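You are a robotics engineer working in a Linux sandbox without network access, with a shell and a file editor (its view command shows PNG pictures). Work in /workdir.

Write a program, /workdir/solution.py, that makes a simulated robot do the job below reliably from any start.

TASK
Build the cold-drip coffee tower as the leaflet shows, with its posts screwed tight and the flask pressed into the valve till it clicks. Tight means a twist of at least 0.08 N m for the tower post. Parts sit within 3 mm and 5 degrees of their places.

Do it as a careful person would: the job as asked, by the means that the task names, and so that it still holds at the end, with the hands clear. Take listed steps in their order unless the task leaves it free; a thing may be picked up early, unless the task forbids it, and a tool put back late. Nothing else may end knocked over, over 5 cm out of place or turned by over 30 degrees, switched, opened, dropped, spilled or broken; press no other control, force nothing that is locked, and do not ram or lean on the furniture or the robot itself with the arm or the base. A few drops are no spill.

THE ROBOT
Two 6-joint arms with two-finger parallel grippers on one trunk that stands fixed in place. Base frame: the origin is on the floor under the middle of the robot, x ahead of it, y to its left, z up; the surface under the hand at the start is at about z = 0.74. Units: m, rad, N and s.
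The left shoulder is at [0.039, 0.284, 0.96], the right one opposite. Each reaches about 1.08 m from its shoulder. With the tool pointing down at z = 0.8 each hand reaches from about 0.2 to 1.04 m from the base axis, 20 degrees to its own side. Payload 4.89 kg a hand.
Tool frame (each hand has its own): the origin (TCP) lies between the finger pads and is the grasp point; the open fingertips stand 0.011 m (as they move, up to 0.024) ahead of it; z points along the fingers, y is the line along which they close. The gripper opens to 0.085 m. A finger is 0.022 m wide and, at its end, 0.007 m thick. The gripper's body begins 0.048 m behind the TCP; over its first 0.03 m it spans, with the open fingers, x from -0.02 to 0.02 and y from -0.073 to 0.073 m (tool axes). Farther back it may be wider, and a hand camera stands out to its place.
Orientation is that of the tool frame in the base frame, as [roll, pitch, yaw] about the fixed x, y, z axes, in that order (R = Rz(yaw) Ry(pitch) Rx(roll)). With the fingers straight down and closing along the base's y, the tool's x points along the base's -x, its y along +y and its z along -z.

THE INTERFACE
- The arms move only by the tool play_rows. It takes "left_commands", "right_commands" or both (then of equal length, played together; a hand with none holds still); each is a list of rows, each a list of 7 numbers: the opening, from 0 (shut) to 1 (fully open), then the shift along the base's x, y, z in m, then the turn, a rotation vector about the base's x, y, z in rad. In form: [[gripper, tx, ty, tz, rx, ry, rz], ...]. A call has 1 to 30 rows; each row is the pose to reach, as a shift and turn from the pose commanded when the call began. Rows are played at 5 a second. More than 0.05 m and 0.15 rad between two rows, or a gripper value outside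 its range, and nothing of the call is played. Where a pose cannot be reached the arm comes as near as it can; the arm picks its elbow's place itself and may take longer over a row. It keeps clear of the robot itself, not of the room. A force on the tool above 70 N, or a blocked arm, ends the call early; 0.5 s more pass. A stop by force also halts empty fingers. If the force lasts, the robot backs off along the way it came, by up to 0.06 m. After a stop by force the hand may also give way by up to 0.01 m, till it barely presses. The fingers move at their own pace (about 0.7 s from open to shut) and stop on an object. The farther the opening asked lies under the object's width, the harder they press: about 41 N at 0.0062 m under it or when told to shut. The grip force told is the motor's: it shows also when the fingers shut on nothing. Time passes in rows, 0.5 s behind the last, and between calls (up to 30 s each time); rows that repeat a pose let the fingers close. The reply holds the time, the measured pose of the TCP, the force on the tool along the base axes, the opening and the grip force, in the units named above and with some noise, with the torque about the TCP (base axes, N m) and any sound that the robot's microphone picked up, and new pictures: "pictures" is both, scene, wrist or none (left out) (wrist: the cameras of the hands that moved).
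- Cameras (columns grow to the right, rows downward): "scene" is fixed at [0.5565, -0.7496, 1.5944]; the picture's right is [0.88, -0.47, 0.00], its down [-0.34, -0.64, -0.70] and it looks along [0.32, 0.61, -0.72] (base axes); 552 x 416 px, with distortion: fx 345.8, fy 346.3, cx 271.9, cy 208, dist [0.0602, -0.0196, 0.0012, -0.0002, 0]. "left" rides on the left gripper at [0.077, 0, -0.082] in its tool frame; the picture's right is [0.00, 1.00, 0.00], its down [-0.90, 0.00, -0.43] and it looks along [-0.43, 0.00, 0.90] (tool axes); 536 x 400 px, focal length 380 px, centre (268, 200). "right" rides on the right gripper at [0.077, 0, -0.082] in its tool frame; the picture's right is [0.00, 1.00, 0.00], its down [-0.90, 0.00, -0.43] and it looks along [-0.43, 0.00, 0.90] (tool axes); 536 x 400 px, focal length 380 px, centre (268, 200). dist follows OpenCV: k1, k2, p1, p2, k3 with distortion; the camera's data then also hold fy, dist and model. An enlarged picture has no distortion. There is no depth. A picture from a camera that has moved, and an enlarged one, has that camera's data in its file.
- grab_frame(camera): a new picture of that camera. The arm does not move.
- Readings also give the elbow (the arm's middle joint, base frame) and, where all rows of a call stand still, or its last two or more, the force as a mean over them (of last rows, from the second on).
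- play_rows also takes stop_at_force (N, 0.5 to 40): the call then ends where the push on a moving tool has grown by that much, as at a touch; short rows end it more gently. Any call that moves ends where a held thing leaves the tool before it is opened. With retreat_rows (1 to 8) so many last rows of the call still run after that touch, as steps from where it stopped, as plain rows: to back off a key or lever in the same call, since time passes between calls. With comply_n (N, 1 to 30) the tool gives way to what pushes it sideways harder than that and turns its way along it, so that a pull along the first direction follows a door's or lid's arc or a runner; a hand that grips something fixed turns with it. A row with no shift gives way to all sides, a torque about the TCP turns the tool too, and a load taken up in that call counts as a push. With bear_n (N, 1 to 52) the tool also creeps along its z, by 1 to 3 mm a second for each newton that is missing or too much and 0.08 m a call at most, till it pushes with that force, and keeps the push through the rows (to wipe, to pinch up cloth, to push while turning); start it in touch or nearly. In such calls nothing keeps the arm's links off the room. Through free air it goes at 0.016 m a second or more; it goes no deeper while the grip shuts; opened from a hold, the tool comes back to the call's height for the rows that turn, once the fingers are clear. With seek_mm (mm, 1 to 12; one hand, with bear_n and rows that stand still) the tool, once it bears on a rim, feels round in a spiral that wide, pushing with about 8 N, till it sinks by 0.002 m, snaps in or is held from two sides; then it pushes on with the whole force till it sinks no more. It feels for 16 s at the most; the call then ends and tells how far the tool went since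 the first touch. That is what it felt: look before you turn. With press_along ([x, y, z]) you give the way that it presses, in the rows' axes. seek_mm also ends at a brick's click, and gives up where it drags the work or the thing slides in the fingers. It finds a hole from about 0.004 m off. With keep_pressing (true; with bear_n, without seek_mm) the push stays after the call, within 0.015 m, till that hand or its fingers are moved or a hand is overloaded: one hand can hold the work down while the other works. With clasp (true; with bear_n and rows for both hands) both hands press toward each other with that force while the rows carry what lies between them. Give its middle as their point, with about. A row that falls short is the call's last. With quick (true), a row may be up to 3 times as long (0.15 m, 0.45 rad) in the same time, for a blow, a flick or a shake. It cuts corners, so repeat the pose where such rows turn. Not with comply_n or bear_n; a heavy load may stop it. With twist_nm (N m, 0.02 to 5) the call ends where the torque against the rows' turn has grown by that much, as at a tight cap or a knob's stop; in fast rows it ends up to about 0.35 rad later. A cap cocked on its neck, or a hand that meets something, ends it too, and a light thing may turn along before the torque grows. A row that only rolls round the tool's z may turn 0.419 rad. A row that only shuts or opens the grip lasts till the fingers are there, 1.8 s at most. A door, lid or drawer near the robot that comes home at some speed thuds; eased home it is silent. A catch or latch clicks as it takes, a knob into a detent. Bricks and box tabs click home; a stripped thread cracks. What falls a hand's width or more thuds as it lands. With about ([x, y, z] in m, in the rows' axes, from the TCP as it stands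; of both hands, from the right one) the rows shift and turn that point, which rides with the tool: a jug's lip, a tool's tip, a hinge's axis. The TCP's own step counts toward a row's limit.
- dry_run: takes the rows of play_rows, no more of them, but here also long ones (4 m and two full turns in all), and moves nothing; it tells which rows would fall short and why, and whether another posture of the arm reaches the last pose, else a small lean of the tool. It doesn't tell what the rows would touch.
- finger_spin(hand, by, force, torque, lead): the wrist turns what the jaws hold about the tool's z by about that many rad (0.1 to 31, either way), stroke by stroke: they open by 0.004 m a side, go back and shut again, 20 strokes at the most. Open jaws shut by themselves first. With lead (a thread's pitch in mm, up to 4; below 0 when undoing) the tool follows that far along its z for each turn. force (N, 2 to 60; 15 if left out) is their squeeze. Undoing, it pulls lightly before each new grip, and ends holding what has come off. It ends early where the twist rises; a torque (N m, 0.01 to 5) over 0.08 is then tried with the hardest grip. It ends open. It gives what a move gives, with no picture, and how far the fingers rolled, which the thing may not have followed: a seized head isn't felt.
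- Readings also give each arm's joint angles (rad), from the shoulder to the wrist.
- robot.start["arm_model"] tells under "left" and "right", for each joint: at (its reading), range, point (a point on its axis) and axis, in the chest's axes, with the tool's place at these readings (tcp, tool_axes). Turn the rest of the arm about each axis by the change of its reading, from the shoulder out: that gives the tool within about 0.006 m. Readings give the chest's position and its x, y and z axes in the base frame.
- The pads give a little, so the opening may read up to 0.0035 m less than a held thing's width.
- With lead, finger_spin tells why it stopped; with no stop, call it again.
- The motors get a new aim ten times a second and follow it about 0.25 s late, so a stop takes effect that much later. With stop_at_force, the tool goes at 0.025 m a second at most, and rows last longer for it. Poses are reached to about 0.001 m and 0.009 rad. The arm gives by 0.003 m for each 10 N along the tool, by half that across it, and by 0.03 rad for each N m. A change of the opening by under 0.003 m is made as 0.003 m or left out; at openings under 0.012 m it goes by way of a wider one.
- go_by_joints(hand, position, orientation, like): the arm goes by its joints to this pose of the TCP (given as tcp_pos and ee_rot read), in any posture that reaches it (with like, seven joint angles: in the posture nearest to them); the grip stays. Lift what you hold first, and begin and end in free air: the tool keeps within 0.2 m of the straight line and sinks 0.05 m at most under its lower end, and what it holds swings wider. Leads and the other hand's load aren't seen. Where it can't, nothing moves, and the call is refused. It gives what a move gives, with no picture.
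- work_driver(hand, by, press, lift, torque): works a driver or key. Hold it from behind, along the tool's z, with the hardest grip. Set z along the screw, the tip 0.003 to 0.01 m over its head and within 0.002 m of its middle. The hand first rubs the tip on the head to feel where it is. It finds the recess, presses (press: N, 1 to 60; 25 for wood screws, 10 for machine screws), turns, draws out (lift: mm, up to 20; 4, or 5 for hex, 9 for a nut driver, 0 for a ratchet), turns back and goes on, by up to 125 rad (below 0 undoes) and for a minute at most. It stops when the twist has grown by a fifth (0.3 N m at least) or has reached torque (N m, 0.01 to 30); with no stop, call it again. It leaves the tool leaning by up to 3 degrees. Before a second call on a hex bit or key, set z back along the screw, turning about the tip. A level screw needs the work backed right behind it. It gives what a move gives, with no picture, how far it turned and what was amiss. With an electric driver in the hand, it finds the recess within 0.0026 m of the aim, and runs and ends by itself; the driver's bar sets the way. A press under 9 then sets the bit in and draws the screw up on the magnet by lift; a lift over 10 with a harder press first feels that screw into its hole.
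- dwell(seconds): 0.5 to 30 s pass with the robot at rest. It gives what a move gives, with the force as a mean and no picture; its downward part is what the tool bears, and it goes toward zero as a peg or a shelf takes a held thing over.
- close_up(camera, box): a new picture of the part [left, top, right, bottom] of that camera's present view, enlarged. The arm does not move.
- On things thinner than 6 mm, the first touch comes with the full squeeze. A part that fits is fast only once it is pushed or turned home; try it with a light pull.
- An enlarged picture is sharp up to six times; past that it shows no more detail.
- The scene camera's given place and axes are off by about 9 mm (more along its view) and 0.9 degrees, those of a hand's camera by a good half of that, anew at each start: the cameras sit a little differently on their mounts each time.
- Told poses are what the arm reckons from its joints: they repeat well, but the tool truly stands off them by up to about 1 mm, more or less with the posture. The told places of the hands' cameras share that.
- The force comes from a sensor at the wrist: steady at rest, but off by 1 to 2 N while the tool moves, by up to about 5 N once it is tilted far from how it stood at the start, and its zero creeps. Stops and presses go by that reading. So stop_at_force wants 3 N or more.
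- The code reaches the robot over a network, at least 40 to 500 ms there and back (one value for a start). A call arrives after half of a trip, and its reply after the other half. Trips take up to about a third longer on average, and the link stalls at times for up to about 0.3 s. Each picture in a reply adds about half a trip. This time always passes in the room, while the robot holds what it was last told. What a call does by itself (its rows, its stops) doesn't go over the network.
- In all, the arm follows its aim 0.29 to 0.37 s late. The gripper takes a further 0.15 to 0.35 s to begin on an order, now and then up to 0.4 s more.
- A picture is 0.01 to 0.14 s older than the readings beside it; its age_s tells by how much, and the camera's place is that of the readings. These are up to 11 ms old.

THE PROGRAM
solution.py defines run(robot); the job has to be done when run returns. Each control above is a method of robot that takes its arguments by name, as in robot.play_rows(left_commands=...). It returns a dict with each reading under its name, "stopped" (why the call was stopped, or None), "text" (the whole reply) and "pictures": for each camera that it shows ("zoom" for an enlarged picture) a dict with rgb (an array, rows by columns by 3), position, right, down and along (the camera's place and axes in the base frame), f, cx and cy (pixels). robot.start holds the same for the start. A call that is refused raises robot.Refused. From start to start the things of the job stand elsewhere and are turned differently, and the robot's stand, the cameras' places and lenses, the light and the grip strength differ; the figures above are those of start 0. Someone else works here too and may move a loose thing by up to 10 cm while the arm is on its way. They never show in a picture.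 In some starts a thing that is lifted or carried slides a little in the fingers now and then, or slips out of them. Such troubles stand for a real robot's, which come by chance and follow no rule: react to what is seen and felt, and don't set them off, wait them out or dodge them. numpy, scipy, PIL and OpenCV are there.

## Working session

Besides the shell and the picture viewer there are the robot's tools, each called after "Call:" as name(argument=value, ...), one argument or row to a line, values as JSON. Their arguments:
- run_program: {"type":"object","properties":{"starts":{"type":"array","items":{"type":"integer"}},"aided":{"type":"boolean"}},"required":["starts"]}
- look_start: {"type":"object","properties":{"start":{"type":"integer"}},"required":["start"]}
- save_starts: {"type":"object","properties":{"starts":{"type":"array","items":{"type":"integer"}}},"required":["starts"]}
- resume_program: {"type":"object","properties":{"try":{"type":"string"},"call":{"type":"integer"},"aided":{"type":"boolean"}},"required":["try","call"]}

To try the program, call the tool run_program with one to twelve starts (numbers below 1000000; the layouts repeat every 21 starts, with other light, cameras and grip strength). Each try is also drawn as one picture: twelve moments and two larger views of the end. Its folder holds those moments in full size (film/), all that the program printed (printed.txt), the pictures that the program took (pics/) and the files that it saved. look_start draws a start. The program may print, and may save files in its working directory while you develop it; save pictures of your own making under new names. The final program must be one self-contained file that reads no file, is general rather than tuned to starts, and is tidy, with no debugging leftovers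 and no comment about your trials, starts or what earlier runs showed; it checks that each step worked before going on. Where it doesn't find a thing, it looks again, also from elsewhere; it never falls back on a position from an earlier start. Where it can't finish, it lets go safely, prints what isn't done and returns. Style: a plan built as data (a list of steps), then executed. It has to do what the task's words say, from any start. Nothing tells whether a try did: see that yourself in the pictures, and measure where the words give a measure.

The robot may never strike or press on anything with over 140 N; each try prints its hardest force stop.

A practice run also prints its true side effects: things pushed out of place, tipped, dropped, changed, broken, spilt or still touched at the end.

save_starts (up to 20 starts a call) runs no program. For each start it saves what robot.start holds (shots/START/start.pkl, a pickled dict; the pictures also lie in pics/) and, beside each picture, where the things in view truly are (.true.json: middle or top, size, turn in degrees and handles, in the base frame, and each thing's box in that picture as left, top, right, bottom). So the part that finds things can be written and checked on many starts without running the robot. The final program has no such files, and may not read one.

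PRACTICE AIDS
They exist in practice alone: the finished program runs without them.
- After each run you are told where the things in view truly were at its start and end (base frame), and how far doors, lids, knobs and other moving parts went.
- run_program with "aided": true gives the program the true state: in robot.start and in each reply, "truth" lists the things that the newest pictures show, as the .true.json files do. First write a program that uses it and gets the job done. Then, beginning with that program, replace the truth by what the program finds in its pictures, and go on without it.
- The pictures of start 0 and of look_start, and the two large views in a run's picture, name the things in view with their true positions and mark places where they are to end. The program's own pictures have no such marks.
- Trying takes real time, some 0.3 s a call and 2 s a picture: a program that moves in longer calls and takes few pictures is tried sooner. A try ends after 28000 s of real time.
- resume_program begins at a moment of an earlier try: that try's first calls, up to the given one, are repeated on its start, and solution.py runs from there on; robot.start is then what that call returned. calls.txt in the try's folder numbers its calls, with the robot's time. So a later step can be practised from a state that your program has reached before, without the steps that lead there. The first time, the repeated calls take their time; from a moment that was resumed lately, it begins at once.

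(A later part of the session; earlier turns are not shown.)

```bash
cd /workdir; cat src/d_*.py src/e_*.py
```

```text
# ---------------------------------------------------------------- pictures

# Lowest and highest log brightness, red less green and blue less green, each beside the table's own.
COLOURS = {
    'table': [(-0.55, 0.3), (-0.022, 0.022), (-0.045, 0.045)],
    'pine': [(-0.8, -0.12), (0.035, 0.1), (-0.12, 0.01)],
    'wood': [(-1.45, -0.45), (0.1, 0.3), (-0.12, 0.14)],
    'hole': [(-3.0, -0.95), (0.0, 0.45), (-0.2, 0.2)],
    'black': [(-3.0, -0.7), (-0.05, 0.06), (-0.05, 0.18)],
    'step': [(-3.0, -0.9), (-0.08, 0.08), (-0.05, 0.25)],
    'grounds': [(-1.4, -0.65), (-0.02, 0.16), (-0.03, 0.12)],
    'glass': [(-0.65, -0.06), (-0.14, -0.04), (-0.08, 0.05)],
    'tan': [(-1.0, -0.15), (0.1, 0.33), (-0.35, -0.06)],
    'red': [(-1.1, -0.2), (0.36, 1.0), (-0.2, 0.1)],
    'brass': [(-1.6, 0.2), (0.05, 0.45), (-1.6, -0.35)],
    'white': [(-0.4, 0.7), (-0.09, -0.02), (0.08, 0.18)],
    'steel': [(-0.6, 0.7), (-0.1, -0.01), (0.08, 0.24)],
}
COLOUR_BLUR = np.array([0.15, 0.02, 0.03])
CONTRAST = np.array([[1 / 3, 1 / 3, 1 / 3], [2, -2, 0], [0, -1.5, 1.5]]).T


def likeness(tones, colour):
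    low, high = np.array(COLOURS[colour]).T
    return np.exp(-((np.maximum(0, np.maximum(low - tones, tones - high)) / COLOUR_BLUR) ** 2).sum(-1))


class View:
    """A picture of a hand camera, with its colours told beside the table's."""

    def __init__(self, arm, picture):
        self.arm, self.tool, self.width = arm, arm.pose, arm.width
        self.focal, self.centre = picture['f'], np.array([picture['cx'], picture['cy']]) - 0.5
        self.size = np.array(picture['rgb'].shape[1::-1])
        self.rgb = cv2.GaussianBlur(picture['rgb'].astype(np.float32), (0, 0), 0.7)
        red, green, blue = cv2.split(np.log(self.rgb + 8))
        self.tones = np.dstack([(red + green + blue) / 3, red - green, blue - green])
        if arm.table_tint is None:
            arm.table_tint = np.median(self.tones[90:280, 130:-130, 1:], axis=(0, 1))
        self.tones[..., 1:] -= arm.table_tint
        bare = (np.abs(self.tones[..., 1:]) < [0.035, 0.06]).all(-1) & (self.tones[..., 0] > 4.2)
        self.tones -= np.median(self.tones[bare][::7], 0) if bare.sum() > 15000 else np.float32([4.9, 0, 0])
        self.shades = {}

    @property
    def camera(self):
        return self.tool @ self.arm.mount

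    @cached_property
    def unblocked(self):
        pixels = np.indices(self.size // 4).T.reshape(-1, 2) * 4 + 1.5
        free = self.shows(self.camera.p + self.rays(pixels)).reshape(self.size[::-1] // 4)
        return cv2.resize(free.astype(np.float32), tuple(self.size)) > 0.9

    def shade(self, colour):
        """How much each pixel is like the colour."""
        if colour not in self.shades:
            self.shades[colour] = (likeness(self.tones, colour) * self.unblocked).astype(np.float16)
        return self.shades[colour]

    def project(self, points):
        local = self.camera.inverse().place(points)
        return self.focal * local[:, :2] / np.maximum(local[:, 2:], 1e-3) + self.centre

    def sample(self, image, points):
        columns, rows = self.project(points.reshape(-1, 3)).round().clip(0, self.size - 1).astype(int).T
        return image[rows, columns].reshape(points.shape[:-1] + image.shape[2:]).astype(np.float32)

    def rays(self, pixels):
        return np.c_[(pixels - self.centre) / self.focal, np.ones(len(pixels))] @ self.camera.R.T

    def at_height(self, pixels, z):
        rays, eye = self.rays(pixels), self.camera.p
        return eye + rays * (z - eye[2]) / np.minimum(rays[:, 2:], -1e-3)

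    def shows(self, points):
        """Which points lie inside the picture and not behind the fingers."""
        pixels = self.project(points)
        inside = (pixels > 4).all(1) & (pixels < self.size - 5).all(1)
        eye = self.arm.mount.p
        rays = self.tool.inverse().place(points) - eye
        across = np.abs(rays[:, 0]).clip(1e-6)
        leave = np.minimum((fingertip(self.width) + 0.003 - eye[2]) / rays[:, 2].clip(1e-6), (eye[0] + 0.013) / across)
        first, last = eye + rays * ((eye[0] - 0.013) / across)[:, None], eye + rays * np.minimum(leave, 1)[:, None]
        blocked = (last[:, 0] < 0.013) & (np.abs(last[:, 1]) > self.width / 2 - 0.0015)
        return inside & ~(blocked & (np.abs(first[:, 1]) < self.width / 2 + 0.014 + 0.7 * np.abs(first[:, 2] - 0.02)))

    def lacks(self, thing):
        """Whether the table shows bare where the thing should be."""
        bare = [self.sample(self.shade('table'), points) * (1 - self.sample(self.shade(colour), points))
                for colour, probes in thing.kind.probes.items() for points in [thing.pose.place(probes)]]
        return np.concatenate(bare).mean() > 0.65

    def hulls(self, things):
        """The outline of each solid in view, by its corners as points of the part and as pixels."""
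        found, eye = [], self.camera.inverse()
        for thing in things:
            for solid in thing.kind.solids:
                local = (eye @ thing.pose).place(solid.points)
                ahead = local[:, 2] > 0.025
                pixels = self.focal * local[ahead, :2] / local[ahead, 2:] + self.centre
                if len(pixels) > 2 and (pixels.max(0) > 0).all() and (pixels.min(0) < self.size).all():
                    corners = cv2.convexHull(pixels.astype(np.float32), returnPoints=False)[:, 0]
                    found.append((thing, solid, solid.points[ahead][corners], pixels[corners]))
        return found

    def cover(self, hulls, grow):
        mask = np.zeros(self.size[::-1], np.uint8)
        for *_, pixels in hulls:
            cv2.fillConvexPoly(mask, (pixels * 8).round().astype(np.int32), 1, shift=3)
        return cv2.dilate(mask, np.ones((2 * grow + 1,) * 2)) > 0

    def outline(self, thing, hulls):
        """Points of the part on its visible outline, with their normals and colours."""
        hulls = [hull for hull in hulls if hull[1].colour]
        for _, solid, corners, pixels in [hull for hull in hulls if hull[0] is thing]:
            sides = np.roll(pixels, -1, 0) - pixels
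            ends = np.r_[0, np.cumsum(norm(sides, axis=1))]
            along = np.linspace(1e-6, ends[-1], int(np.clip(ends[-1] / 4, 20, 200)), endpoint=False)
            side = np.searchsorted(ends, along) - 1
            share = ((along - ends[side]) / (ends[side + 1] - ends[side]))[:, None]
            points = corners[side] * (1 - share) + np.roll(corners, -1, 0)[side] * share
            placed = thing.pose.place(points)
            spots, clear = self.project(placed), self.shows(placed)
            for other, piece, _, border in hulls:
                if piece.colour in ('hole', 'step') or other is thing and (piece is solid or piece.colour == 'glass'):
                    continue
                over = overlapped(spots, border)
                if piece.colour != solid.colour and over.any():
                    over &= placed[:, 2] < other.pose.place(piece.points)[:, 2].max() - 0.001
                clear &= ~over
            if clear.any():
                normals = sides[side, ::-1] * [1, -1] / norm(sides[side], axis=1)[:, None]
                yield points[clear], normals[clear], solid.colour

    def edges(self, spots, normals, colour, reach):
        """Where the colour ends along each normal, how clear that edge is, and how well its colour fits."""
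        offsets = np.arange(-reach - 3, reach + 3.1, 0.5)
        across = np.array([-1, 0, 1])[:, None, None, None] * (normals[:, None, ::-1] * [1, -1])
        grid = (spots[:, None] + offsets[:, None] * normals[:, None] + across).astype(np.float32)
        rgb, tones = (np.mean([cv2.remap(image, line, None, cv2.INTER_LINEAR, borderMode=cv2.BORDER_REPLICATE)
                               for line in grid], 0) for image in (self.rgb, self.tones))
        change = gaussian_filter1d(rgb, 1.0, axis=1, order=1) / (rgb.mean((1, 2), keepdims=True) + 8)
        slope = norm(change @ CONTRAST, axis=2)
        match = likeness(tones, colour)
        ending = np.maximum(match[:, 1:-11], match[:, 3:-9]) * (1 - 0.6 * match[:, 10:-2])
        peak = (slope[:, 6:-6] >= slope[:, 5:-7]) & (slope[:, 6:-6] >= slope[:, 7:-5])
        merit = peak * np.sqrt(slope[:, 6:-6]) * (0.15 + ending) / (1 + 0.5 * (offsets[6:-6] / reach) ** 2)
        best, rows = merit.argmax(1), np.arange(len(spots))
        before, here, after = (slope[rows, best + k] for k in (5, 6, 7))
        found = offsets[best + 6] + 0.25 * np.clip((before - after) / (before + after - 2 * here - 1e-9), -2, 2)
        return spots + found[:, None] * normals, peak[rows, best] * np.minimum(here / 0.02, 1), 0.15 + 0.85 * ending[rows, best]


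def overlapped(spots, border, margin=2.0):
    """Which pixels lie in or close to a convex polygon."""
    if (spots.min(0) > border.max(0) + margin).any() or (spots.max(0) < border.min(0) - margin).any():
        return np.zeros(len(spots), bool)
    normals = (np.roll(border, -1, 0) - border)[:, ::-1] * [1, -1]
    normals /= norm(normals, axis=1)[:, None] + 1e-9
    return (spots @ normals.T - (border * normals).sum(1)).max(1) < margin


# ---------------------------------------------------------------- fitting parts to their outlines

FIRM = 1e-6
MOUNT_SPREAD = [0.004] * 3 + [0.007] * 3


@dataclass
class Body:
    """Things that move as one, by about the spread: a shift and a turn in the frame `about`."""
    things: list
    spread: list
    about: Pose
    marks: int = 0
    support: float = 0
    snugness: float = 0

    @property
    def found(self):
        """Enough of its outline was in view, and lay on edges of the right colour."""
        return self.marks >= 12 and self.support > 0.3

    @property
    def merit(self):
        """How well the outline fits, also where glass or a mirroring side has taken on another colour."""
        return (self.support + self.snugness) / 2 * (self.marks >= 12)


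def loose_body(thing):
    """A part that stands can only slide, and one that lies can also lean on something."""
    if abs(thing.pose.axis[2]) > 0.9999:
        return Body([thing], [0.02, 0.02, FIRM, FIRM, FIRM, 0.3 if thing.kind.sides else FIRM], Pose(thing.pose.p))
    return Body([thing], [0.02, 0.02, 0.0005, 0.2, 0.2, 0.2], Pose(thing.middle))


def fit(bodies, views, others=(), reaches=(8, 4, 2), arms=()):
    """Moves the bodies, and the cameras of these arms on their mounts, till outlines and edges agree."""
    everything = {*others, *(thing for body in bodies for thing in body.things)}
    prior = np.ravel([body.spread for body in bodies] + [MOUNT_SPREAD] * len(arms)) ** -2.0
    moved = np.zeros(len(prior))
    for reach in reaches:
        marks = []
        for view in views:
            hulls = view.hulls(everything)
            marks += [(index, view, thing, points, normals,
                       *view.edges(view.project(thing.pose.place(points)), normals, colour, reach))
                      for index, body in enumerate(bodies) for thing in body.things
                      for points, normals, colour in view.outline(thing, hulls)]
        for scale in (reach, reach / 2, reach / 3, reach / 4):
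            curve, pull, hits = np.diag(prior), prior * moved, [[] for _ in bodies]
            for index, view, thing, points, normals, edges, clarity, hue in marks:
                misses, slopes = misfit(view, thing.pose.place(points), normals, edges, bodies[index].about)
                blocks = [index] + [len(bodies) + k for k, arm in enumerate(arms) if arm is view.arm]
                unknowns = (6 * np.array(blocks)[:, None] + np.arange(6)).ravel()
                slopes, weights = slopes[:, :len(unknowns)], clarity * hue / (1 + (misses / scale) ** 2)
                curve[np.ix_(unknowns, unknowns)] += slopes.T @ (slopes * weights[:, None])
                pull[unknowns] += slopes.T @ (weights * misses)
                hits[index].extend(np.c_[(np.abs(misses) < 1.5) & (clarity * hue > 0.35), (np.abs(misses) < 1) * clarity])
            step = -np.linalg.solve(curve, pull)
            moved += step
            changes = [Pose(change[:3], turn(change[3:])) for change in step.reshape(-1, 6)]
            for body, change, hit in zip(bodies, changes, hits):
                body.marks, (body.support, body.snugness) = len(hit), np.mean(hit or [(0, 0)], 0)
                for thing in body.things:
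                    thing.pose = body.about @ change @ body.about.inverse() @ thing.pose
            for arm, change in zip(arms, changes[len(bodies):]):
                arm.mount = arm.mount @ change
    return bodies[0]


def misfit(view, placed, normals, edges, about):
    """The pixels by which the points miss their edges, and how that changes as they or the camera move."""
    camera = view.camera
    local = camera.inverse().place(placed)
    flat = local[:, :2] / local[:, 2:]
    slope = np.c_[normals, -(normals * flat).sum(1)] * view.focal / local[:, 2:]
    pull = slope @ camera.R.T @ about.R
    misses = ((view.focal * flat + view.centre - edges) * normals).sum(1)
    return misses, np.c_[pull, np.cross(about.inverse().place(placed), pull), -slope, -np.cross(local, slope)]


# ---------------------------------------------------------------- searching for parts

WAYS = np.array([level(angle) for angle in np.arange(12) * np.pi / 6])


class Search:
    """Weighs where the colours that the known things leave unexplained speak for a kind of part."""

    def __init__(self, kind, views, known):
        self.kind, self.views, self.known = kind, views, known
        self.colours, self.probes = list(kind.probes), list(kind.probes.values())
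        self.maps = [self.weigh_pixels(view) for view in views]

    def weigh_pixels(self, view):
        """Layers: the evidence for each colour, whether it counts, whether it's free, whether it's in view."""
        hulls = view.hulls(self.known)
        covered, explained = view.cover(hulls, 3), np.zeros(view.size[::-1], bool)
        for colour in {solid.colour for _, solid, *_ in hulls} - {None, 'step'}:
            explained |= view.cover([hull for hull in hulls if hull[1].colour == colour], 3) & (view.shade(colour) > 0.1)
        any_own = np.max([view.shade(colour) for colour in self.colours], 0)
        counts = view.unblocked & (~covered | ~explained & (any_own > 0.5))
        evidence = [counts * (np.maximum(view.shade(colour), 0.6 * any_own) - view.shade('table') * (1 - any_own))
                    for colour in self.colours]
        free = np.maximum(np.maximum(view.shade('table'), view.shade('pine')), covered & view.unblocked)
        return np.dstack(evidence + [counts, free, view.unblocked]).astype(np.float16)

    def summed(self, points):
        return sum(view.sample(layers, points) for view, layers in zip(self.views, self.maps)).mean(1)

    def evidence(self, poses):
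        """From -1 for bare table to 1 for the part's own colours, and how many views' worth speak of it."""
        sums = [self.summed(poses.place(probes))[:, [layer, -3]] for layer, probes in enumerate(self.probes)]
        total, count = np.average(sums, 0, [len(probes) for probes in self.probes]).T
        return total / (count + 1e-6), count

    def score(self, poses):
        """The evidence, made less by few views and by a place that isn't surrounded by the table."""
        skin = poses.place(self.kind.skin)
        middle = skin.mean(1, keepdims=True)
        around = middle + WAYS * (((skin - middle) @ WAYS.T).max(1)[..., None] + 0.02)
        free, whole = self.summed(around * [1, 1, 0] + TABLE * UP)[:, -2:].T
        value, count = self.evidence(poses)
        return value * count / (count + 0.5) * np.minimum(1, 0.1 + 1.5 * free / (whole + 0.1))

    def guesses(self, stances, random, count=500):
        """Poses that put some point of the part on some pixel of its colour, small patches included."""
        for view, layers in zip(self.views, self.maps):
            for layer, probes in enumerate(self.probes):
                likely = cv2.erode((layers[..., layer] > 0.7).astype(np.uint8), np.ones((2, 2)))
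                _, labels, stats, _ = cv2.connectedComponentsWithStats(likely)
                rows, columns = np.nonzero(likely & (stats[labels, 4] > 12))
                if len(rows):
                    chances = stats[labels[rows, columns], 4] ** -0.7
                    pixels = random.choice(np.c_[columns, rows], count, p=chances / chances.sum())
                    spins = Pose(np.zeros(3)).spun(random.uniform(0, 2 * np.pi, count))
                    poses = spins @ stacked(stances)[random.integers(len(stances), size=count)]
                    points = (poses @ Pose(random.choice(probes, count))).p
                    yield poses.shifted(view.at_height(pixels, points[:, 2:]) - points)

    def polish(self, thing, random):
        for scale in (0.012, 0.008, 0.004, 0.002):
            shifts, yaws = random.normal(0, scale, (150, 3)) * [1, 1, 0], random.normal(0, 20 * scale, 150)
            poses = Pose(thing.middle + shifts, yawed(yaws)) @ thing.pose.shifted(-thing.middle)
            thing.pose = poses[self.score(poses).argmax()]

    def refit(self, thing):
        """Fits the outline. A part that isn't round is tried at every heading as well."""
        if self.kind.sides:
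            fit([loose_body(thing)], self.views, self.known, (12, 6))
            poses = thing.pose.spun(np.linspace(-np.pi, np.pi, 120) / self.kind.sides)
            thing.pose = poses[gaussian_filter1d(self.evidence(poses)[0], 2, mode='wrap').argmax()]
        return fit([loose_body(thing)], self.views, self.known)

    def best(self, stances, is_possible, tries=5):
        """The part that fits best among the places that are possible, or None."""
        random = np.random.default_rng(len(self.known))
        batches = list(self.guesses(stances, random)) or [stacked(stances)]
        poses = Pose(np.vstack([batch.p for batch in batches]), np.vstack([batch.R for batch in batches]))
        middles = (poses @ Pose(self.kind.middle)).p
        scores, best, merit = self.score(poses) * is_possible(middles), None, 0
        for _ in range(tries):
            if scores.max() < max(0.1, 0.8 * merit):
                break
            first = scores.argmax()
            thing = Thing(self.kind, poses[first])
            self.polish(thing, random)
            scores[(norm(middles - middles[first], axis=1) < 0.02) & (poses.axis @ poses.axis[first] > 0.9)] = 0
            body = self.refit(thing)
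            score = self.score(stacked([thing.pose]))[0]
            if body.found and score > 0.25 and score * body.support > merit:
                best, merit = thing, score * body.support
        return best
# ---------------------------------------------------------------- one arm


class Slipped(Trouble):
    """The held part has left the fingers."""


class Arm:
    def __init__(self, robot, side):
        self.robot, self.side = robot, side
        self.mount, self.table_tint = CAMERA, None
        self.load = self.hold = self.hold_seen = self.origin = self.way_out = None
        self.read(robot.start)
        self.opening = min(self.width, FULL_OPENING)

    def read(self, reply):
        def reading(name):
            return np.array(reply['%s_%s' % (self.side, name)], float)
        self.reply = reply
        self.pose = Pose(reading('tcp_pos'), Rotation.from_euler('xyz', reading('ee_rot')).as_matrix())
        self.aim, self.force, self.width = self.pose, reading('ft_force'), float(reading('gripper_width'))
        if self.load:
            self.load.pose = self.pose @ self.hold

    def call(self, control, **arguments):
        try:
            self.read(getattr(self.robot, control)(**arguments))
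        except self.robot.Refused as refusal:
            raise Trouble('%s was refused: %s' % (control, refusal))
        trace(self, control, arguments)  # DEV
        stop = self.reply['stopped']
        if self.load and ('left the tool' in (stop or '') or self.width < self.opening + 0.002):
            raise Slipped('the %s slipped out of the fingers' % self.load.kind.name)
        return stop

    def rows(self, steps, **options):
        """Plays rows of shift and turn from the pose last aimed at, and tells why they were stopped, if they were."""
        rows, aim = np.c_[np.full(len(steps), self.opening / FULL_OPENING), steps], self.aim
        stop = self.call('play_rows', **{self.side + '_commands': rows.tolist()}, **options)
        if any('out of reach' in key for key in self.reply):
            raise Trouble('the %s arm fell short' % self.side)
        if not stop and 'bear_n' not in options:
            self.aim = Pose(aim.p + rows[-1, 1:4], turn(rows[-1, 4:]) @ aim.R)
            note('off', (self.pose.p - self.aim.p) / MM, turn_of(self.pose.R @ self.aim.R.T) / MM)  # DEV
        return stop

    def play(self, poses, **options):
        """Takes the tool through the poses, one a row."""
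        while len(poses.p):
            steps = np.c_[poses.p - self.aim.p, turn_of(poses.R @ self.aim.R.T)][:30]
            count = np.r_[norm(steps[:, 3:], axis=1) < 2.3, False].argmin()
            stop = self.rows(steps[:count], **options)
            if stop:
                return stop
            poses = poses[count:]
        return None

    def follow(self, path, strides):
        """Runs along a dense path by at most the given stride a row, easing in and out."""
        turns = norm(turn_of(path.R[1:] @ np.swapaxes(path.R[:-1], 1, 2)), axis=1)
        due = np.r_[0, np.cumsum(np.maximum(norm(np.diff(path.p, axis=0), axis=1) / strides, turns / 0.115) + 1e-6)]
        times = np.r_[0, np.linspace(0, due[-1], int(due[-1]) + 2), due[-1]]
        times = np.minimum((times[1:-1] + times[2:]) / 2, due[-1])
        places = np.stack([np.interp(times, due, along) for along in path.p.T], 1)
        stop = self.play(Pose(places, Slerp(due, Rotation.from_matrix(path.R))(times).as_matrix()))
        if stop:
            raise Trouble('the %s arm was stopped: %s' % (self.side, stop))

    def shift(self, goal, stride=0.015):
        self.follow(straight(self.aim, goal), stride)

    def holding_at(self, pose):
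        """The tool's pose that puts the load in this pose, or in one that is only turned about the load's axis."""
        return alike(self.load, pose) @ self.hold.inverse()

    def nudge(self, by):
        """A small shift, after which the force is read at rest."""
        self.rows([[*by, 0, 0, 0]] * 3)
        self.force = np.array(self.reply.get(self.side + '_mean force', self.force))

    def feel(self, goal, force=5.0, stride=0.005):
        """Goes straight towards the goal till the tool meets that force, and tells whether it did."""
        return bool(self.play(straight(self.aim, goal, stride)[1:], stop_at_force=force))

    def set_opening(self, opening):
        self.opening = float(np.clip(opening, 0, FULL_OPENING))
        self.rows(np.zeros((2, 6)))

    def look(self):
        self.rows(np.zeros((1, 6)), pictures='wrist')
        remember(self)  # DEV
        return View(self, self.reply['pictures'][self.side])


def alike(thing, pose):
    """The pose, turned about its axis as near to the thing's own as the part's shape allows."""
    spin = Pose(pose.p, pose.R.T @ swing(thing.pose.axis, pose.axis) @ thing.pose.R).yaw
    return pose.spun(spin - wrapped(spin, 2 * np.pi / thing.kind.sides) if thing.kind.sides else spin)
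```

```bash
cd /workdir; cat src/f_*.py src/g_*.py src/h_*.py
```

```text
# ---------------------------------------------------------------- what is on the table

STOCK = [BASE, FULL_RACK, LARGE_HOLDER, SMALL_HOLDER, FLASK, CARAFE, CUP, LID, FUNNEL, SPREADER, VALVE,
         FINIAL, FINIAL, FINIAL, BLOCK]
LANDMARKS = (BASE, LARGE_HOLDER, SMALL_HOLDER, LID, FUNNEL, SPREADER, FINIAL)
GRID = np.stack(np.meshgrid(np.arange(0.4, 1.3, 0.005), np.arange(-0.95, 1.0, 0.005), [TABLE]), -1)[:, :, 0]


def stances(kind, fallen):
    """How the part is put out, or any way it may lie after a fall. The flask's bulb rests on one of its facets."""
    if kind is FLASK:
        return [kind.resting(0).shifted(0.0055 * UP)] + [kind.resting(tilt) for tilt in (1.13, 1.45, 1.77)]
    return kind.stances() if fallen else [kind.resting(0)]


def largest_patch(cells):
    """The convex outline of the largest patch of grid cells."""
    cells = cv2.morphologyEx(cells.astype(np.uint8), cv2.MORPH_OPEN, np.ones((3, 3)))
    _, labels, stats, _ = cv2.connectedComponentsWithStats(cells)
    if len(stats) < 2:
        return np.zeros((0, 2))
    hull = cv2.convexHull(GRID[labels == 1 + stats[1:, 4].argmax()][:, :2].astype(np.float32))
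    return cv2.approxPolyDP(hull, 0.006, True)[:, 0].astype(float)


def outward(polygon):
    sides = np.roll(polygon, -1, 0) - polygon
    return sides[:, ::-1] * [1, -1] / norm(sides, axis=1)[:, None]


@dataclass
class Bench:
    things: list = field(default_factory=list)
    edge: np.ndarray = None
    leaflet: np.ndarray = field(default_factory=lambda: np.zeros((0, 8)))

    def all(self, kind):
        return [thing for thing in self.things if thing.kind is kind]

    def present(self, *without):
        return [thing for thing in self.things if thing.state != 'lost' and thing not in without]

    def drums(self, *without):
        return np.vstack([self.leaflet] + [thing.drums() for thing in self.present(*without) if thing.state != 'held'])

    def margin(self, points):
        """How far inside the table's edge the points are."""
        return ((self.edge * outward(self.edge)).sum(1) - points[..., :2] @ outward(self.edge).T).min(-1)

    def is_on_table(self, points):
        return (self.margin(points) > 0) & (depth_outside(points, self.leaflet) > 0)

    def map_table(self, views):
        """Finds the table's edge, and the leaflet that leans back from it."""
        def seen_as(colour):
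            return np.max([view.sample(view.shade(colour), GRID) for view in views], 0) > 0.7
        self.edge = largest_patch(seen_as('table'))
        if len(self.edge) < 3:
            raise Trouble('the table is not in view')
        white = cv2.morphologyEx(seen_as('white').astype(np.uint8), cv2.MORPH_CLOSE, np.ones((4, 4)))
        paper = largest_patch(white & ~seen_as('table') & (self.margin(GRID) > -0.1))
        if len(paper) > 2:
            ends = np.stack([paper, np.roll(paper, -1, 0)], 1)
            side = np.argmax(norm(ends[:, 1] - ends[:, 0], axis=1) * (outward(paper)[:, 0] < -0.7))
            back = np.r_[-outward(paper)[side], 0]
            self.leaflet = np.array([[*(np.r_[ends[side].mean(0), TABLE] + (0.05 + 0.45 * rise) * back + rise * UP),
                                      *np.cross(back, UP), 0.045, norm(ends[side, 1] - ends[side, 0]) / 2 + 0.02]
                                     for rise in np.arange(0.01, 0.3, 0.045)])

    def missing(self):
        kinds = list(STOCK)
        for thing in self.things:
            if thing.kind is not POST:
                kinds.remove(FULL_RACK if thing.kind is RACK else thing.kind)
        return kinds

    def take_stock(self, views):
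        """Adds the parts that these views show for the first time."""
        for kind in self.missing():
            thing = Search(kind, views, self.present()).best(stances(kind, False), self.is_on_table)
            if thing and kind is FULL_RACK:
                self.things += [Thing(POST, thing.pose @ Pose(place)) for place in RACK_PLACES]
                self.things.append(Thing(RACK, thing.pose, 'fixed'))
            elif thing:
                self.things.append(Thing(kind, thing.pose, 'fixed' if kind is BLOCK else 'loose'))
            if thing and kind is BASE:
                self.calibrate(views, (16, 8, 4))
                Search(BASE, views, []).refit(self.things[-1])

    def calibrate(self, views, reaches=(8, 4, 2)):
        """Finds how the cameras sit on their mounts, from parts that they saw in several poses of the wrist."""
        bodies = [loose_body(thing) for thing in self.present() if thing.kind in LANDMARKS]
        fit(bodies, views, self.present(), reaches, list(dict.fromkeys(view.arm for view in views)))

    def refit(self, views):
        for thing in self.present():
            Search(thing.kind, views, self.present(thing)).refit(thing)

    def search(self, thing, views, fallen):
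        """Looks for a part anywhere in these views, on the table or on the base, and tells whether it is there."""
        ways = stances(thing.kind, fallen)
        ways += [way.shifted(BASE.height * UP) for way in ways if fallen]
        found = Search(thing.kind, views, self.present(thing)).best(ways, self.is_on_table, 8)
        if found:
            thing.pose, thing.state = found.pose, 'loose'
        return bool(found)

    def ceiling(self, point):
        """How high a hand has to rise from this point to be out from between the posts."""
        posts = [post for post in self.all(POST) if post.state == 'built']
        among = posts and norm((point - self.all(BASE)[0].pose.p)[:2]) < BASE.radius + 0.01
        return TABLE + 0.35 if among else TABLE

    def gaps(self, starts, ends, thing):
        """How near the thing comes, seen from above, to each of some straight lines."""
        skin = thing.pose.place(thing.kind.skin)[:, None, :2]
        lines = (ends - starts)[..., :2]
        share = np.clip(((skin - starts[..., :2]) * lines).sum(-1) / ((lines ** 2).sum(-1) + 1e-9), 0, 1)
        return norm(skin - starts[..., :2] - share[..., None] * lines, axis=-1).min(0) - 0.003
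# ---------------------------------------------------------------- choosing grips and places

TILTS = np.radians([0, 12, 25, 35, 45, 55, 65, 75, 90])
TAKING_PLAY, LEAVING_PLAY = 0.016, 0.009
STANDOFF = 0.08


@dataclass
class Grip:
    """The tool's pose in the part's frame, and the part's width between the pads."""
    tool: Pose
    width: float
    cost: float


@cache
def grips(kind):
    """Grips that lean about the line of the jaws, with the camera under or over the hand, the best first."""
    found = []
    for rank, zone in enumerate(kind.zones):
        for tilt in np.r_[TILTS, -TILTS[1:4]] if zone.out else TILTS:
            if tilt > 1 and abs(zone.floor * MM - kind.middle[2]) > 0.07:
                continue
            for flip in (0, np.pi) if tilt or zone.out else (0,):
                R = pitched(tilt) @ FINGERS_DOWN @ yawed(flip)
                bite = 10 if tilt < 1.2 else min(10, zone.width / 2 - 3)
                contact = np.array([zone.out, 0, zone.floor + bite * np.cos(tilt) + 11 * abs(np.sin(tilt))]) * MM
                tool = Pose(contact + (bite * MM - fingertip(zone.width * MM)) * R[:, 2], R)
                found.append(Grip(tool, zone.width * MM, rank + abs(tilt) * (0.6 if flip else 1.2)))
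    return sorted(found, key=lambda grip: grip.cost)


def awkwardness(space, lines):
    """For each tool pose of some stacks that are passed in turn: more for little room or reach, infinite for none."""
    slack = np.min([joint_slack(posture(space.side, tools)[0]) for tools in lines], 0)
    cost = np.where(slack > 0.06, 6 * np.maximum(0.35 - slack, 0) + 0.05 / (0.5 + slack.clip(0)), np.inf)
    for tools in lines:
        left = np.flatnonzero(cost < np.inf)
        gaps = space.clearance(tools[left])
        cost[left] += np.where(gaps > 0.001, 3 * np.maximum(1 - gaps / 0.018, 0) ** 2 / len(lines), np.inf)
    return cost


class Stop:
    """A pose at which a part is to be taken or left, among the things that stand on the bench by then."""

    def __init__(self, bench, thing, pose, taking, sink=0.0):
        self.kind, self.pose, self.taking, self.sink = thing.kind, pose, taking, sink
        self.others, self.own = bench.drums(thing), Thing(thing.kind, pose).drums()
        self.ceiling, self.known = bench.ceiling(pose.place(thing.kind.middle)), {}

    def rise(self, grip):
        return max(STANDOFF, self.sink + 0.045, self.ceiling - (self.pose @ grip.tool).p[2])

    def best(self, side, grip):
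        """The cost of this grip here, and the pose of the part, turned about its axis to suit it."""
        if (side, id(grip)) not in self.known:
            poses = self.pose.spun(np.linspace(0, 2 * np.pi, self.kind.sides or 120, endpoint=False))
            tools, rise = poses @ grip.tool, self.rise(grip)
            play = TAKING_PLAY if self.taking else LEAVING_PLAY
            spheres = hand_spheres(grip.width + play, play)
            steps = np.linspace(0, rise, 2 + int(rise / 0.03))
            cost = awkwardness(Space(side, self.others, spheres), [tools.shifted(step * UP) for step in steps])
            left = np.flatnonzero(cost < np.inf)
            away = -tools.axis[left] if self.taking else UP
            cost[left] += awkwardness(Space(side, np.vstack([self.others, self.own]), spheres),
                                      [tools[left].shifted(step * away) for step in steps])
            self.known[side, id(grip)] = cost.min() / 2, poses[cost.argmin()]
        return self.known[side, id(grip)]


@dataclass
class Move:
    side: str
    grip: Grip
    start: Stop
    end: Stop
    cost: float


def plan_move(start, end):
    """The best arm and grip for taking a part from one stop to the other, or None."""
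    best, least = None, np.inf
    for grip in grips(start.kind):
        for side in SIDES:
            cost = grip.cost
            for stop in (end, start):
                cost += stop.best(side, grip)[0] if cost < least else 0
            if cost < least:
                best, least = Move(side, grip, start, end, cost), cost
    return best


def free_spots(bench, thing, site):
    """Poses on the table for a part, clear of the other things and of the base's way to its site, near ones first."""
    base, radius = bench.all(BASE)[0], max(thing.kind.radius, 0.07 * (thing.kind is FLASK))
    spots = GRID[::3, ::3].reshape(-1, 3)
    spots = spots[(bench.margin(spots) > radius + 0.025) & (depth_outside(spots, bench.leaflet) > radius + 0.06)]
    room = np.min([bench.gaps(spots, spots, other) for other in bench.present(thing)]
                  + [norm(spots - point, axis=1) - BASE.radius - 0.02 for point in np.linspace(base.pose.p, site, 9)], 0)
    room -= radius
    far = np.min([norm((spots - shoulder(side))[:, :2], axis=1) for side in SIDES], 0)
    cost = norm(spots - thing.middle, axis=1) + 8 * np.maximum(0.055 - room, 0) + 3 * np.maximum(far - 0.8, 0)
    cost[room < 0.015] = np.inf
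    for _ in range(25):
        if cost.min() == np.inf:
            return
        spot = spots[cost.argmin()]
        cost[norm(spots - spot, axis=1) < 0.06] = np.inf
        heading = yawed(bearing(spot - min(map(shoulder, SIDES), key=lambda joint: norm(spot - joint))))
        rest = Pose(np.zeros(3), heading) @ thing.kind.resting(1.13 if thing.kind is FLASK else 0)
        yield rest.shifted((spot - rest.place(thing.kind.middle)) * [1, 1, 0])


def choose_site(bench):
    """Where the base is to stand: in easy reach of both arms, with few things in its way."""
    base = bench.all(BASE)[0]
    sites = GRID.reshape(-1, 3)
    sites = np.vstack([base.pose.p, sites[(np.abs(sites[:, :2] - [0.7, 0]) < [0.16, 0.22]).all(1)]])
    left, right = (norm((sites - shoulder(side))[:, :2], axis=1) for side in ('left', 'right'))
    cost = norm(sites - base.pose.p, axis=1) + 60 * (np.maximum(left - 0.79, 0) + np.maximum(right - 0.765, 0))
    for angle in base.pose.yaw + THIRDS:
        posts = sites + HOLE_CIRCLE * MM * level(angle)
        cost += 100 * np.maximum(np.min([norm((posts - shoulder(side))[:, :2], axis=1) for side in SIDES], 0) - 0.82, 0)
    cost += 300 * np.maximum(BASE.radius + 0.01 - bench.margin(sites), 0)
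    for thing in bench.present(base):
        lack = crowding(bench, thing, sites)
        cost += 600 * lack if thing.state == 'fixed' else (lack > 0) * (2.5 if thing.kind is FLASK else 0.5)
    return sites[cost.argmin()]


def crowding(bench, thing, sites):
    """By how much a thing is too near to the base's way to each site, or to the tower that is to stand there."""
    start = bench.all(BASE)[0].pose.p
    on_the_way = min(0.012, bench.gaps(start, start[None], thing)[0] - BASE.radius - 0.003)
    return np.maximum(0, BASE.radius + np.maximum(on_the_way - bench.gaps(start, sites, thing),
                                                  0.025 - bench.gaps(sites, sites, thing)))
# ---------------------------------------------------------------- looking, taking and leaving

SAFE_HEIGHT = 1.14
SQUEEZE = 0.009
STANDING = [0.002, 0.002, FIRM, FIRM, FIRM, FIRM]
SLIDING = [FIRM, FIRM, 0.005, FIRM, FIRM, FIRM]
SWINGING = [0.005, FIRM, 0.005, FIRM, 0.1, FIRM]
NEAR = [0.002, 0.002, FIRM, FIRM, FIRM]


def parking(side):
    return Pose(np.array([0.45, 0.55 * SIDES[side], SAFE_HEIGHT]), FINGERS_DOWN)


def survey_poses(side):
    sign, far = SIDES[side], pitched(0.45) @ FINGERS_DOWN @ yawed(2.6 * SIDES[side])
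    return [Pose(np.array([x, y * sign, SAFE_HEIGHT]), R) for x, y, R in (
        (0.6, 0.45, FINGERS_DOWN), (0.6, 0.13, FINGERS_DOWN), (0.82, 0.1, yawed(-0.35 * sign) @ far), (0.84, 0.42, far))]


def backed(tool, distance):
    return tool.shifted(-distance * tool.axis)


def between_pads(hold, grip):
    """A part's pose in the tool's frame, once the jaws have centred it and turned it square to their pads."""
    square = Pose(np.zeros(3), swing(hold.R @ grip.tool.R[:, 1], np.eye(3)[1])) @ hold
    return square.shifted([0, -square.place(grip.tool.p)[1], 0])


class Hands:
    """Both arms at the bench. One works while the other is parked."""

    def __init__(self, robot):
        self.arms, self.bench = {side: Arm(robot, side) for side in SIDES}, Bench()

    def space(self, arm, *without):
        spheres = hand_spheres(max(arm.width, arm.opening))
        if arm.load:
            skin = arm.hold.place(arm.load.kind.skin)
            spheres = np.vstack([spheres, np.c_[skin, np.full(len(skin), 0.004)]])
        return Space(arm.side, self.bench.drums(*without), spheres)

    def route(self, arm, goal):
        space = self.space(arm)
        path = find_route(space, arm.aim, goal)
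        arm.follow(path, np.clip(0.8 * space.clearance(path)[1:], 0.008, 0.04))

    def park(self, *arms):
        for arm in arms:
            if norm(arm.pose.p - parking(arm.side).p) > 0.02:
                self.route(arm, parking(arm.side))

    def travel(self, arm, goal):
        self.park(*[other for other in self.arms.values() if other is not arm])
        self.route(arm, goal)

    def leave(self, arm):
        """Goes back out of a tight place by the way it came."""
        if arm.way_out:
            path, arm.way_out = straight(arm.aim, arm.way_out, 0.005), None
            arm.follow(path, np.interp(norm(path.p[1:] - path.p[0], axis=1), [0.01, 0.05], [0.006, 0.02]))

    def look(self, arm):
        """Takes a picture, and notes any loose part that has gone from its place."""
        view = arm.look()
        for thing in self.bench.present():
            if thing.state == 'loose' and view.lacks(thing):
                thing.state = 'lost'
                say('gone:', thing.kind.name)  # DEV
        return view

    def look_at(self, point, distance, tilts=(0.0, 0.3, 0.6), unlike=()):
        """Looks at a point, from another side than in the given views."""
        turns = np.array([yawed(heading) @ pitched(tilt) @ FINGERS_DOWN @ yawed(roll) for tilt in tilts
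                          for heading in np.arange(16) * np.pi / 8 for roll in np.arange(8) * np.pi / 4])
        cameras = Pose(point - distance * turns[:, :, 2], turns)
        tools, options = cameras @ CAMERA.inverse(), []
        sight_lines = point - np.linspace(0.06, distance, 12)[:, None, None] * cameras.axis
        cost = 20 * np.maximum(0.02 - depth_outside(sight_lines, self.bench.drums()).min(0), 0)
        cost += sum(6 * np.maximum(cameras.axis @ view.camera.axis - 0.75, 0) for view in unlike)
        cost[tools.p[:, 0] < 0.42] = np.inf
        for arm in self.arms.values():
            arm.opening = FULL_OPENING
            space = self.space(arm)
            total = cost + awkwardness(space, [tools]) + 10 * (space.clearance(tools) < ROOMY)
            total += norm(tools.p - arm.pose.p, axis=1) + 0.1 * norm(turn_of(tools.R @ arm.pose.R.T), axis=1)
            options.append((total.min(), arm, tools[total.argmin()]))
        least, arm, tool = min(options, key=lambda option: option[0])
        if least > 10:
            raise Trouble('no place to look from')
        self.travel(arm, tool)
        return self.look(arm)

    def find_again(self, thing):
        """Looks for a part where it was last, and then all over the table."""
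        last = np.r_[thing.middle[:2].clip([0.6, -0.5], [0.95, 0.6]), TABLE]
        places = [last, last] + sorted((np.array([x, y, TABLE]) for x in (0.65, 0.92) for y in (-0.45, -0.15, 0.15, 0.5)),
                                       key=lambda place: norm(place - last))
        views = []
        for place in places:
            views.append(self.look_at(place, 0.42, unlike=views[-1:]))
            if len(views) > 1 and self.bench.search(thing, views, True):
                close = []
                for _ in range(2):
                    close.append(self.look_at(thing.middle, 0.2 + thing.kind.height / 3, unlike=close))
                if self.bench.search(thing, close, True):
                    say('found again', thing.kind.name, thing.middle, 'tilt', np.degrees(thing.pose.tilt))  # DEV
                    return
                thing.state, views = 'lost', views + close
        raise Trouble('the %s is nowhere in view' % thing.kind.name)

    def locate(self, thing, view):
        """Fits a part in a close view. If it isn't where it was, the move has to be planned anew."""
        before = thing.pose
        body = loose_body(thing)
        fit([body], [view], self.bench.present(), (16, 8, 4, 2))
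        say('locate', thing.kind.name, (thing.pose.p - before.p) / MM, 'tilt', np.degrees(thing.pose.tilt), 'support', body.support)  # DEV
        show(view, [thing], self.bench.present())  # DEV
        if thing.state == 'lost' or not body.found:
            thing.pose, thing.state = before, 'lost'
            raise Trouble('the %s is not where it was' % thing.kind.name)
        if norm(thing.middle - before.place(thing.kind.middle)) > 0.008:
            raise Trouble('the %s has shifted' % thing.kind.name)

    def see_hold(self, arm, view, start, spread, reaches=(6, 3, 2)):
        """How well the load fits this picture, and how it then sits in the fingers."""
        ghost = Thing(arm.load.kind, view.tool @ start)
        pads = Pose(view.tool.p, yawed(bearing(view.tool.R[:, 1]) - np.pi / 2))
        body = fit([Body([ghost], spread, pads)], [view], self.bench.present(arm.load), reaches)
        return body.merit, view.tool.inverse() @ ghost.pose

    def check_hold(self, arm, view):
        """Takes up any slide of the load since it was last seen, or a swing about the pads if no slide explains it."""
        (clearness, before), down = arm.hold_seen, -arm.pose.R[2]
        fits = [self.see_hold(arm, view, before.shifted(slide * down), SLIDING) for slide in np.arange(0, 0.03, 0.004)]
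        merit, seen = max(fits, key=lambda found: found[0] + 0.08 * (found is fits[0]))
        say('  hold', 'was', clearness, 'scan', *['%.0f:%.2f' % ((f[1].p - before.p) @ down / MM, f[0]) for f in fits])  # DEV
        if merit < 0.75 * clearness or arm.load.kind.sides:
            swung = [self.see_hold(arm, view, Pose(np.zeros(3), pitched(angle)) @ start, SWINGING, (12, 6, 3, 2))
                     for start in (before, seen) for angle in (0, -0.1, 0.1, -0.25, 0.25)]
            say('  swung', max(f[0] for f in swung))  # DEV
            merit, seen = max([(merit + 0.1, seen)] + swung, key=lambda found: found[0])
        skin = arm.load.kind.skin
        if merit > 0.35 and norm(seen.place(skin) - before.place(skin), axis=1).max() > 0.0015:
            say('  SLID', arm.pose.R @ (seen.p - before.p) / MM, np.degrees(turn_of(seen.R @ before.R.T)))  # DEV
            arm.hold, arm.hold_seen = seen @ before.inverse() @ arm.hold, (clearness, seen)
        arm.load.pose = arm.pose @ arm.hold
        show(view, [arm.load], self.bench.present(arm.load))  # DEV

    def take(self, thing, move):
        arm, grip = self.arms[move.side], move.grip
        thing.pose, rise = move.start.best(move.side, grip)[1], move.start.rise(grip)
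        say('take', thing.kind.name, arm.side, 'tilt', np.degrees(np.arccos(-grip.tool.R[2, 2])), 'under' if grip.tool.R[2, 0] <= 0 else 'over')  # DEV
        arm.opening = grip.width + TAKING_PLAY
        self.travel(arm, backed(thing.pose @ grip.tool, rise))
        self.locate(thing, self.look(arm))
        tool = thing.pose @ grip.tool
        arm.way_out = backed(tool, rise)
        arm.shift(arm.way_out)
        if arm.feel(tool, 6):
            thing.state = 'lost'
            raise Trouble('the fingers met something on their way to the %s' % thing.kind.name)
        arm.set_opening(grip.width - SQUEEZE)
        say('  width', arm.width / MM, 'force', arm.force)  # DEV
        if not -0.005 < arm.width - grip.width < 0.002:
            arm.set_opening(grip.width + TAKING_PLAY)
            thing.state = 'lost'
            raise Trouble('the fingers did not close on the %s' % thing.kind.name)
        arm.load, arm.hold, arm.origin, thing.state = thing, between_pads(arm.pose.inverse() @ thing.pose, grip), move, 'held'
        arm.way_out, view = arm.aim.shifted(rise * UP), arm.look()
        merit, seen = self.see_hold(arm, view, arm.hold, STANDING)
        say('  stands', merit, (seen.p - arm.hold.p) / MM)  # DEV
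        if merit > 0.4:
            arm.hold = arm.hold.shifted((seen.p - arm.hold.p) * [1, 0, 1])
        arm.hold_seen = self.see_hold(arm, view, seen, SLIDING)
        show(view, [Thing(thing.kind, arm.pose @ seen)], self.bench.present(thing))  # DEV
        self.leave(arm)
        return arm

    def let_go(self, arm):
        thing, arm.load = arm.load, None
        thing.state = 'loose'
        arm.set_opening(arm.width + LEAVING_PLAY)
        self.leave(arm)

    def carry(self, arm, stop, grip):
        """Takes the load to above a stop, and gives the pose that it is to have there."""
        pose = stop.best(arm.side, grip)[1]
        self.travel(arm, (pose @ arm.hold.inverse()).shifted(stop.rise(grip) * UP))
        arm.way_out = arm.aim
        return pose

    def set_down(self, arm, stop, grip):
        thing, pose = arm.load, self.carry(arm, stop, grip)
        self.check_hold(arm, self.look(arm))
        arm.shift(arm.holding_at(Pose(np.r_[pose.p[:2], thing.pose.p[2]], pose.R)))
        tool = arm.holding_at(pose)
        touched = arm.feel(tool.shifted(0.006 * UP)) or arm.feel(tool.shifted(-0.008 * UP), 3.5, 0.0015)
        say('set down', thing.kind.name, pose.p, touched, (thing.pose.p - pose.p) / MM)  # DEV
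        if thing.pose.p[2] - pose.p[2] > 0.02:
            raise Trouble('the %s met something above the table' % thing.kind.name)
        self.let_go(arm)
        thing.pose = alike(thing, pose)
```

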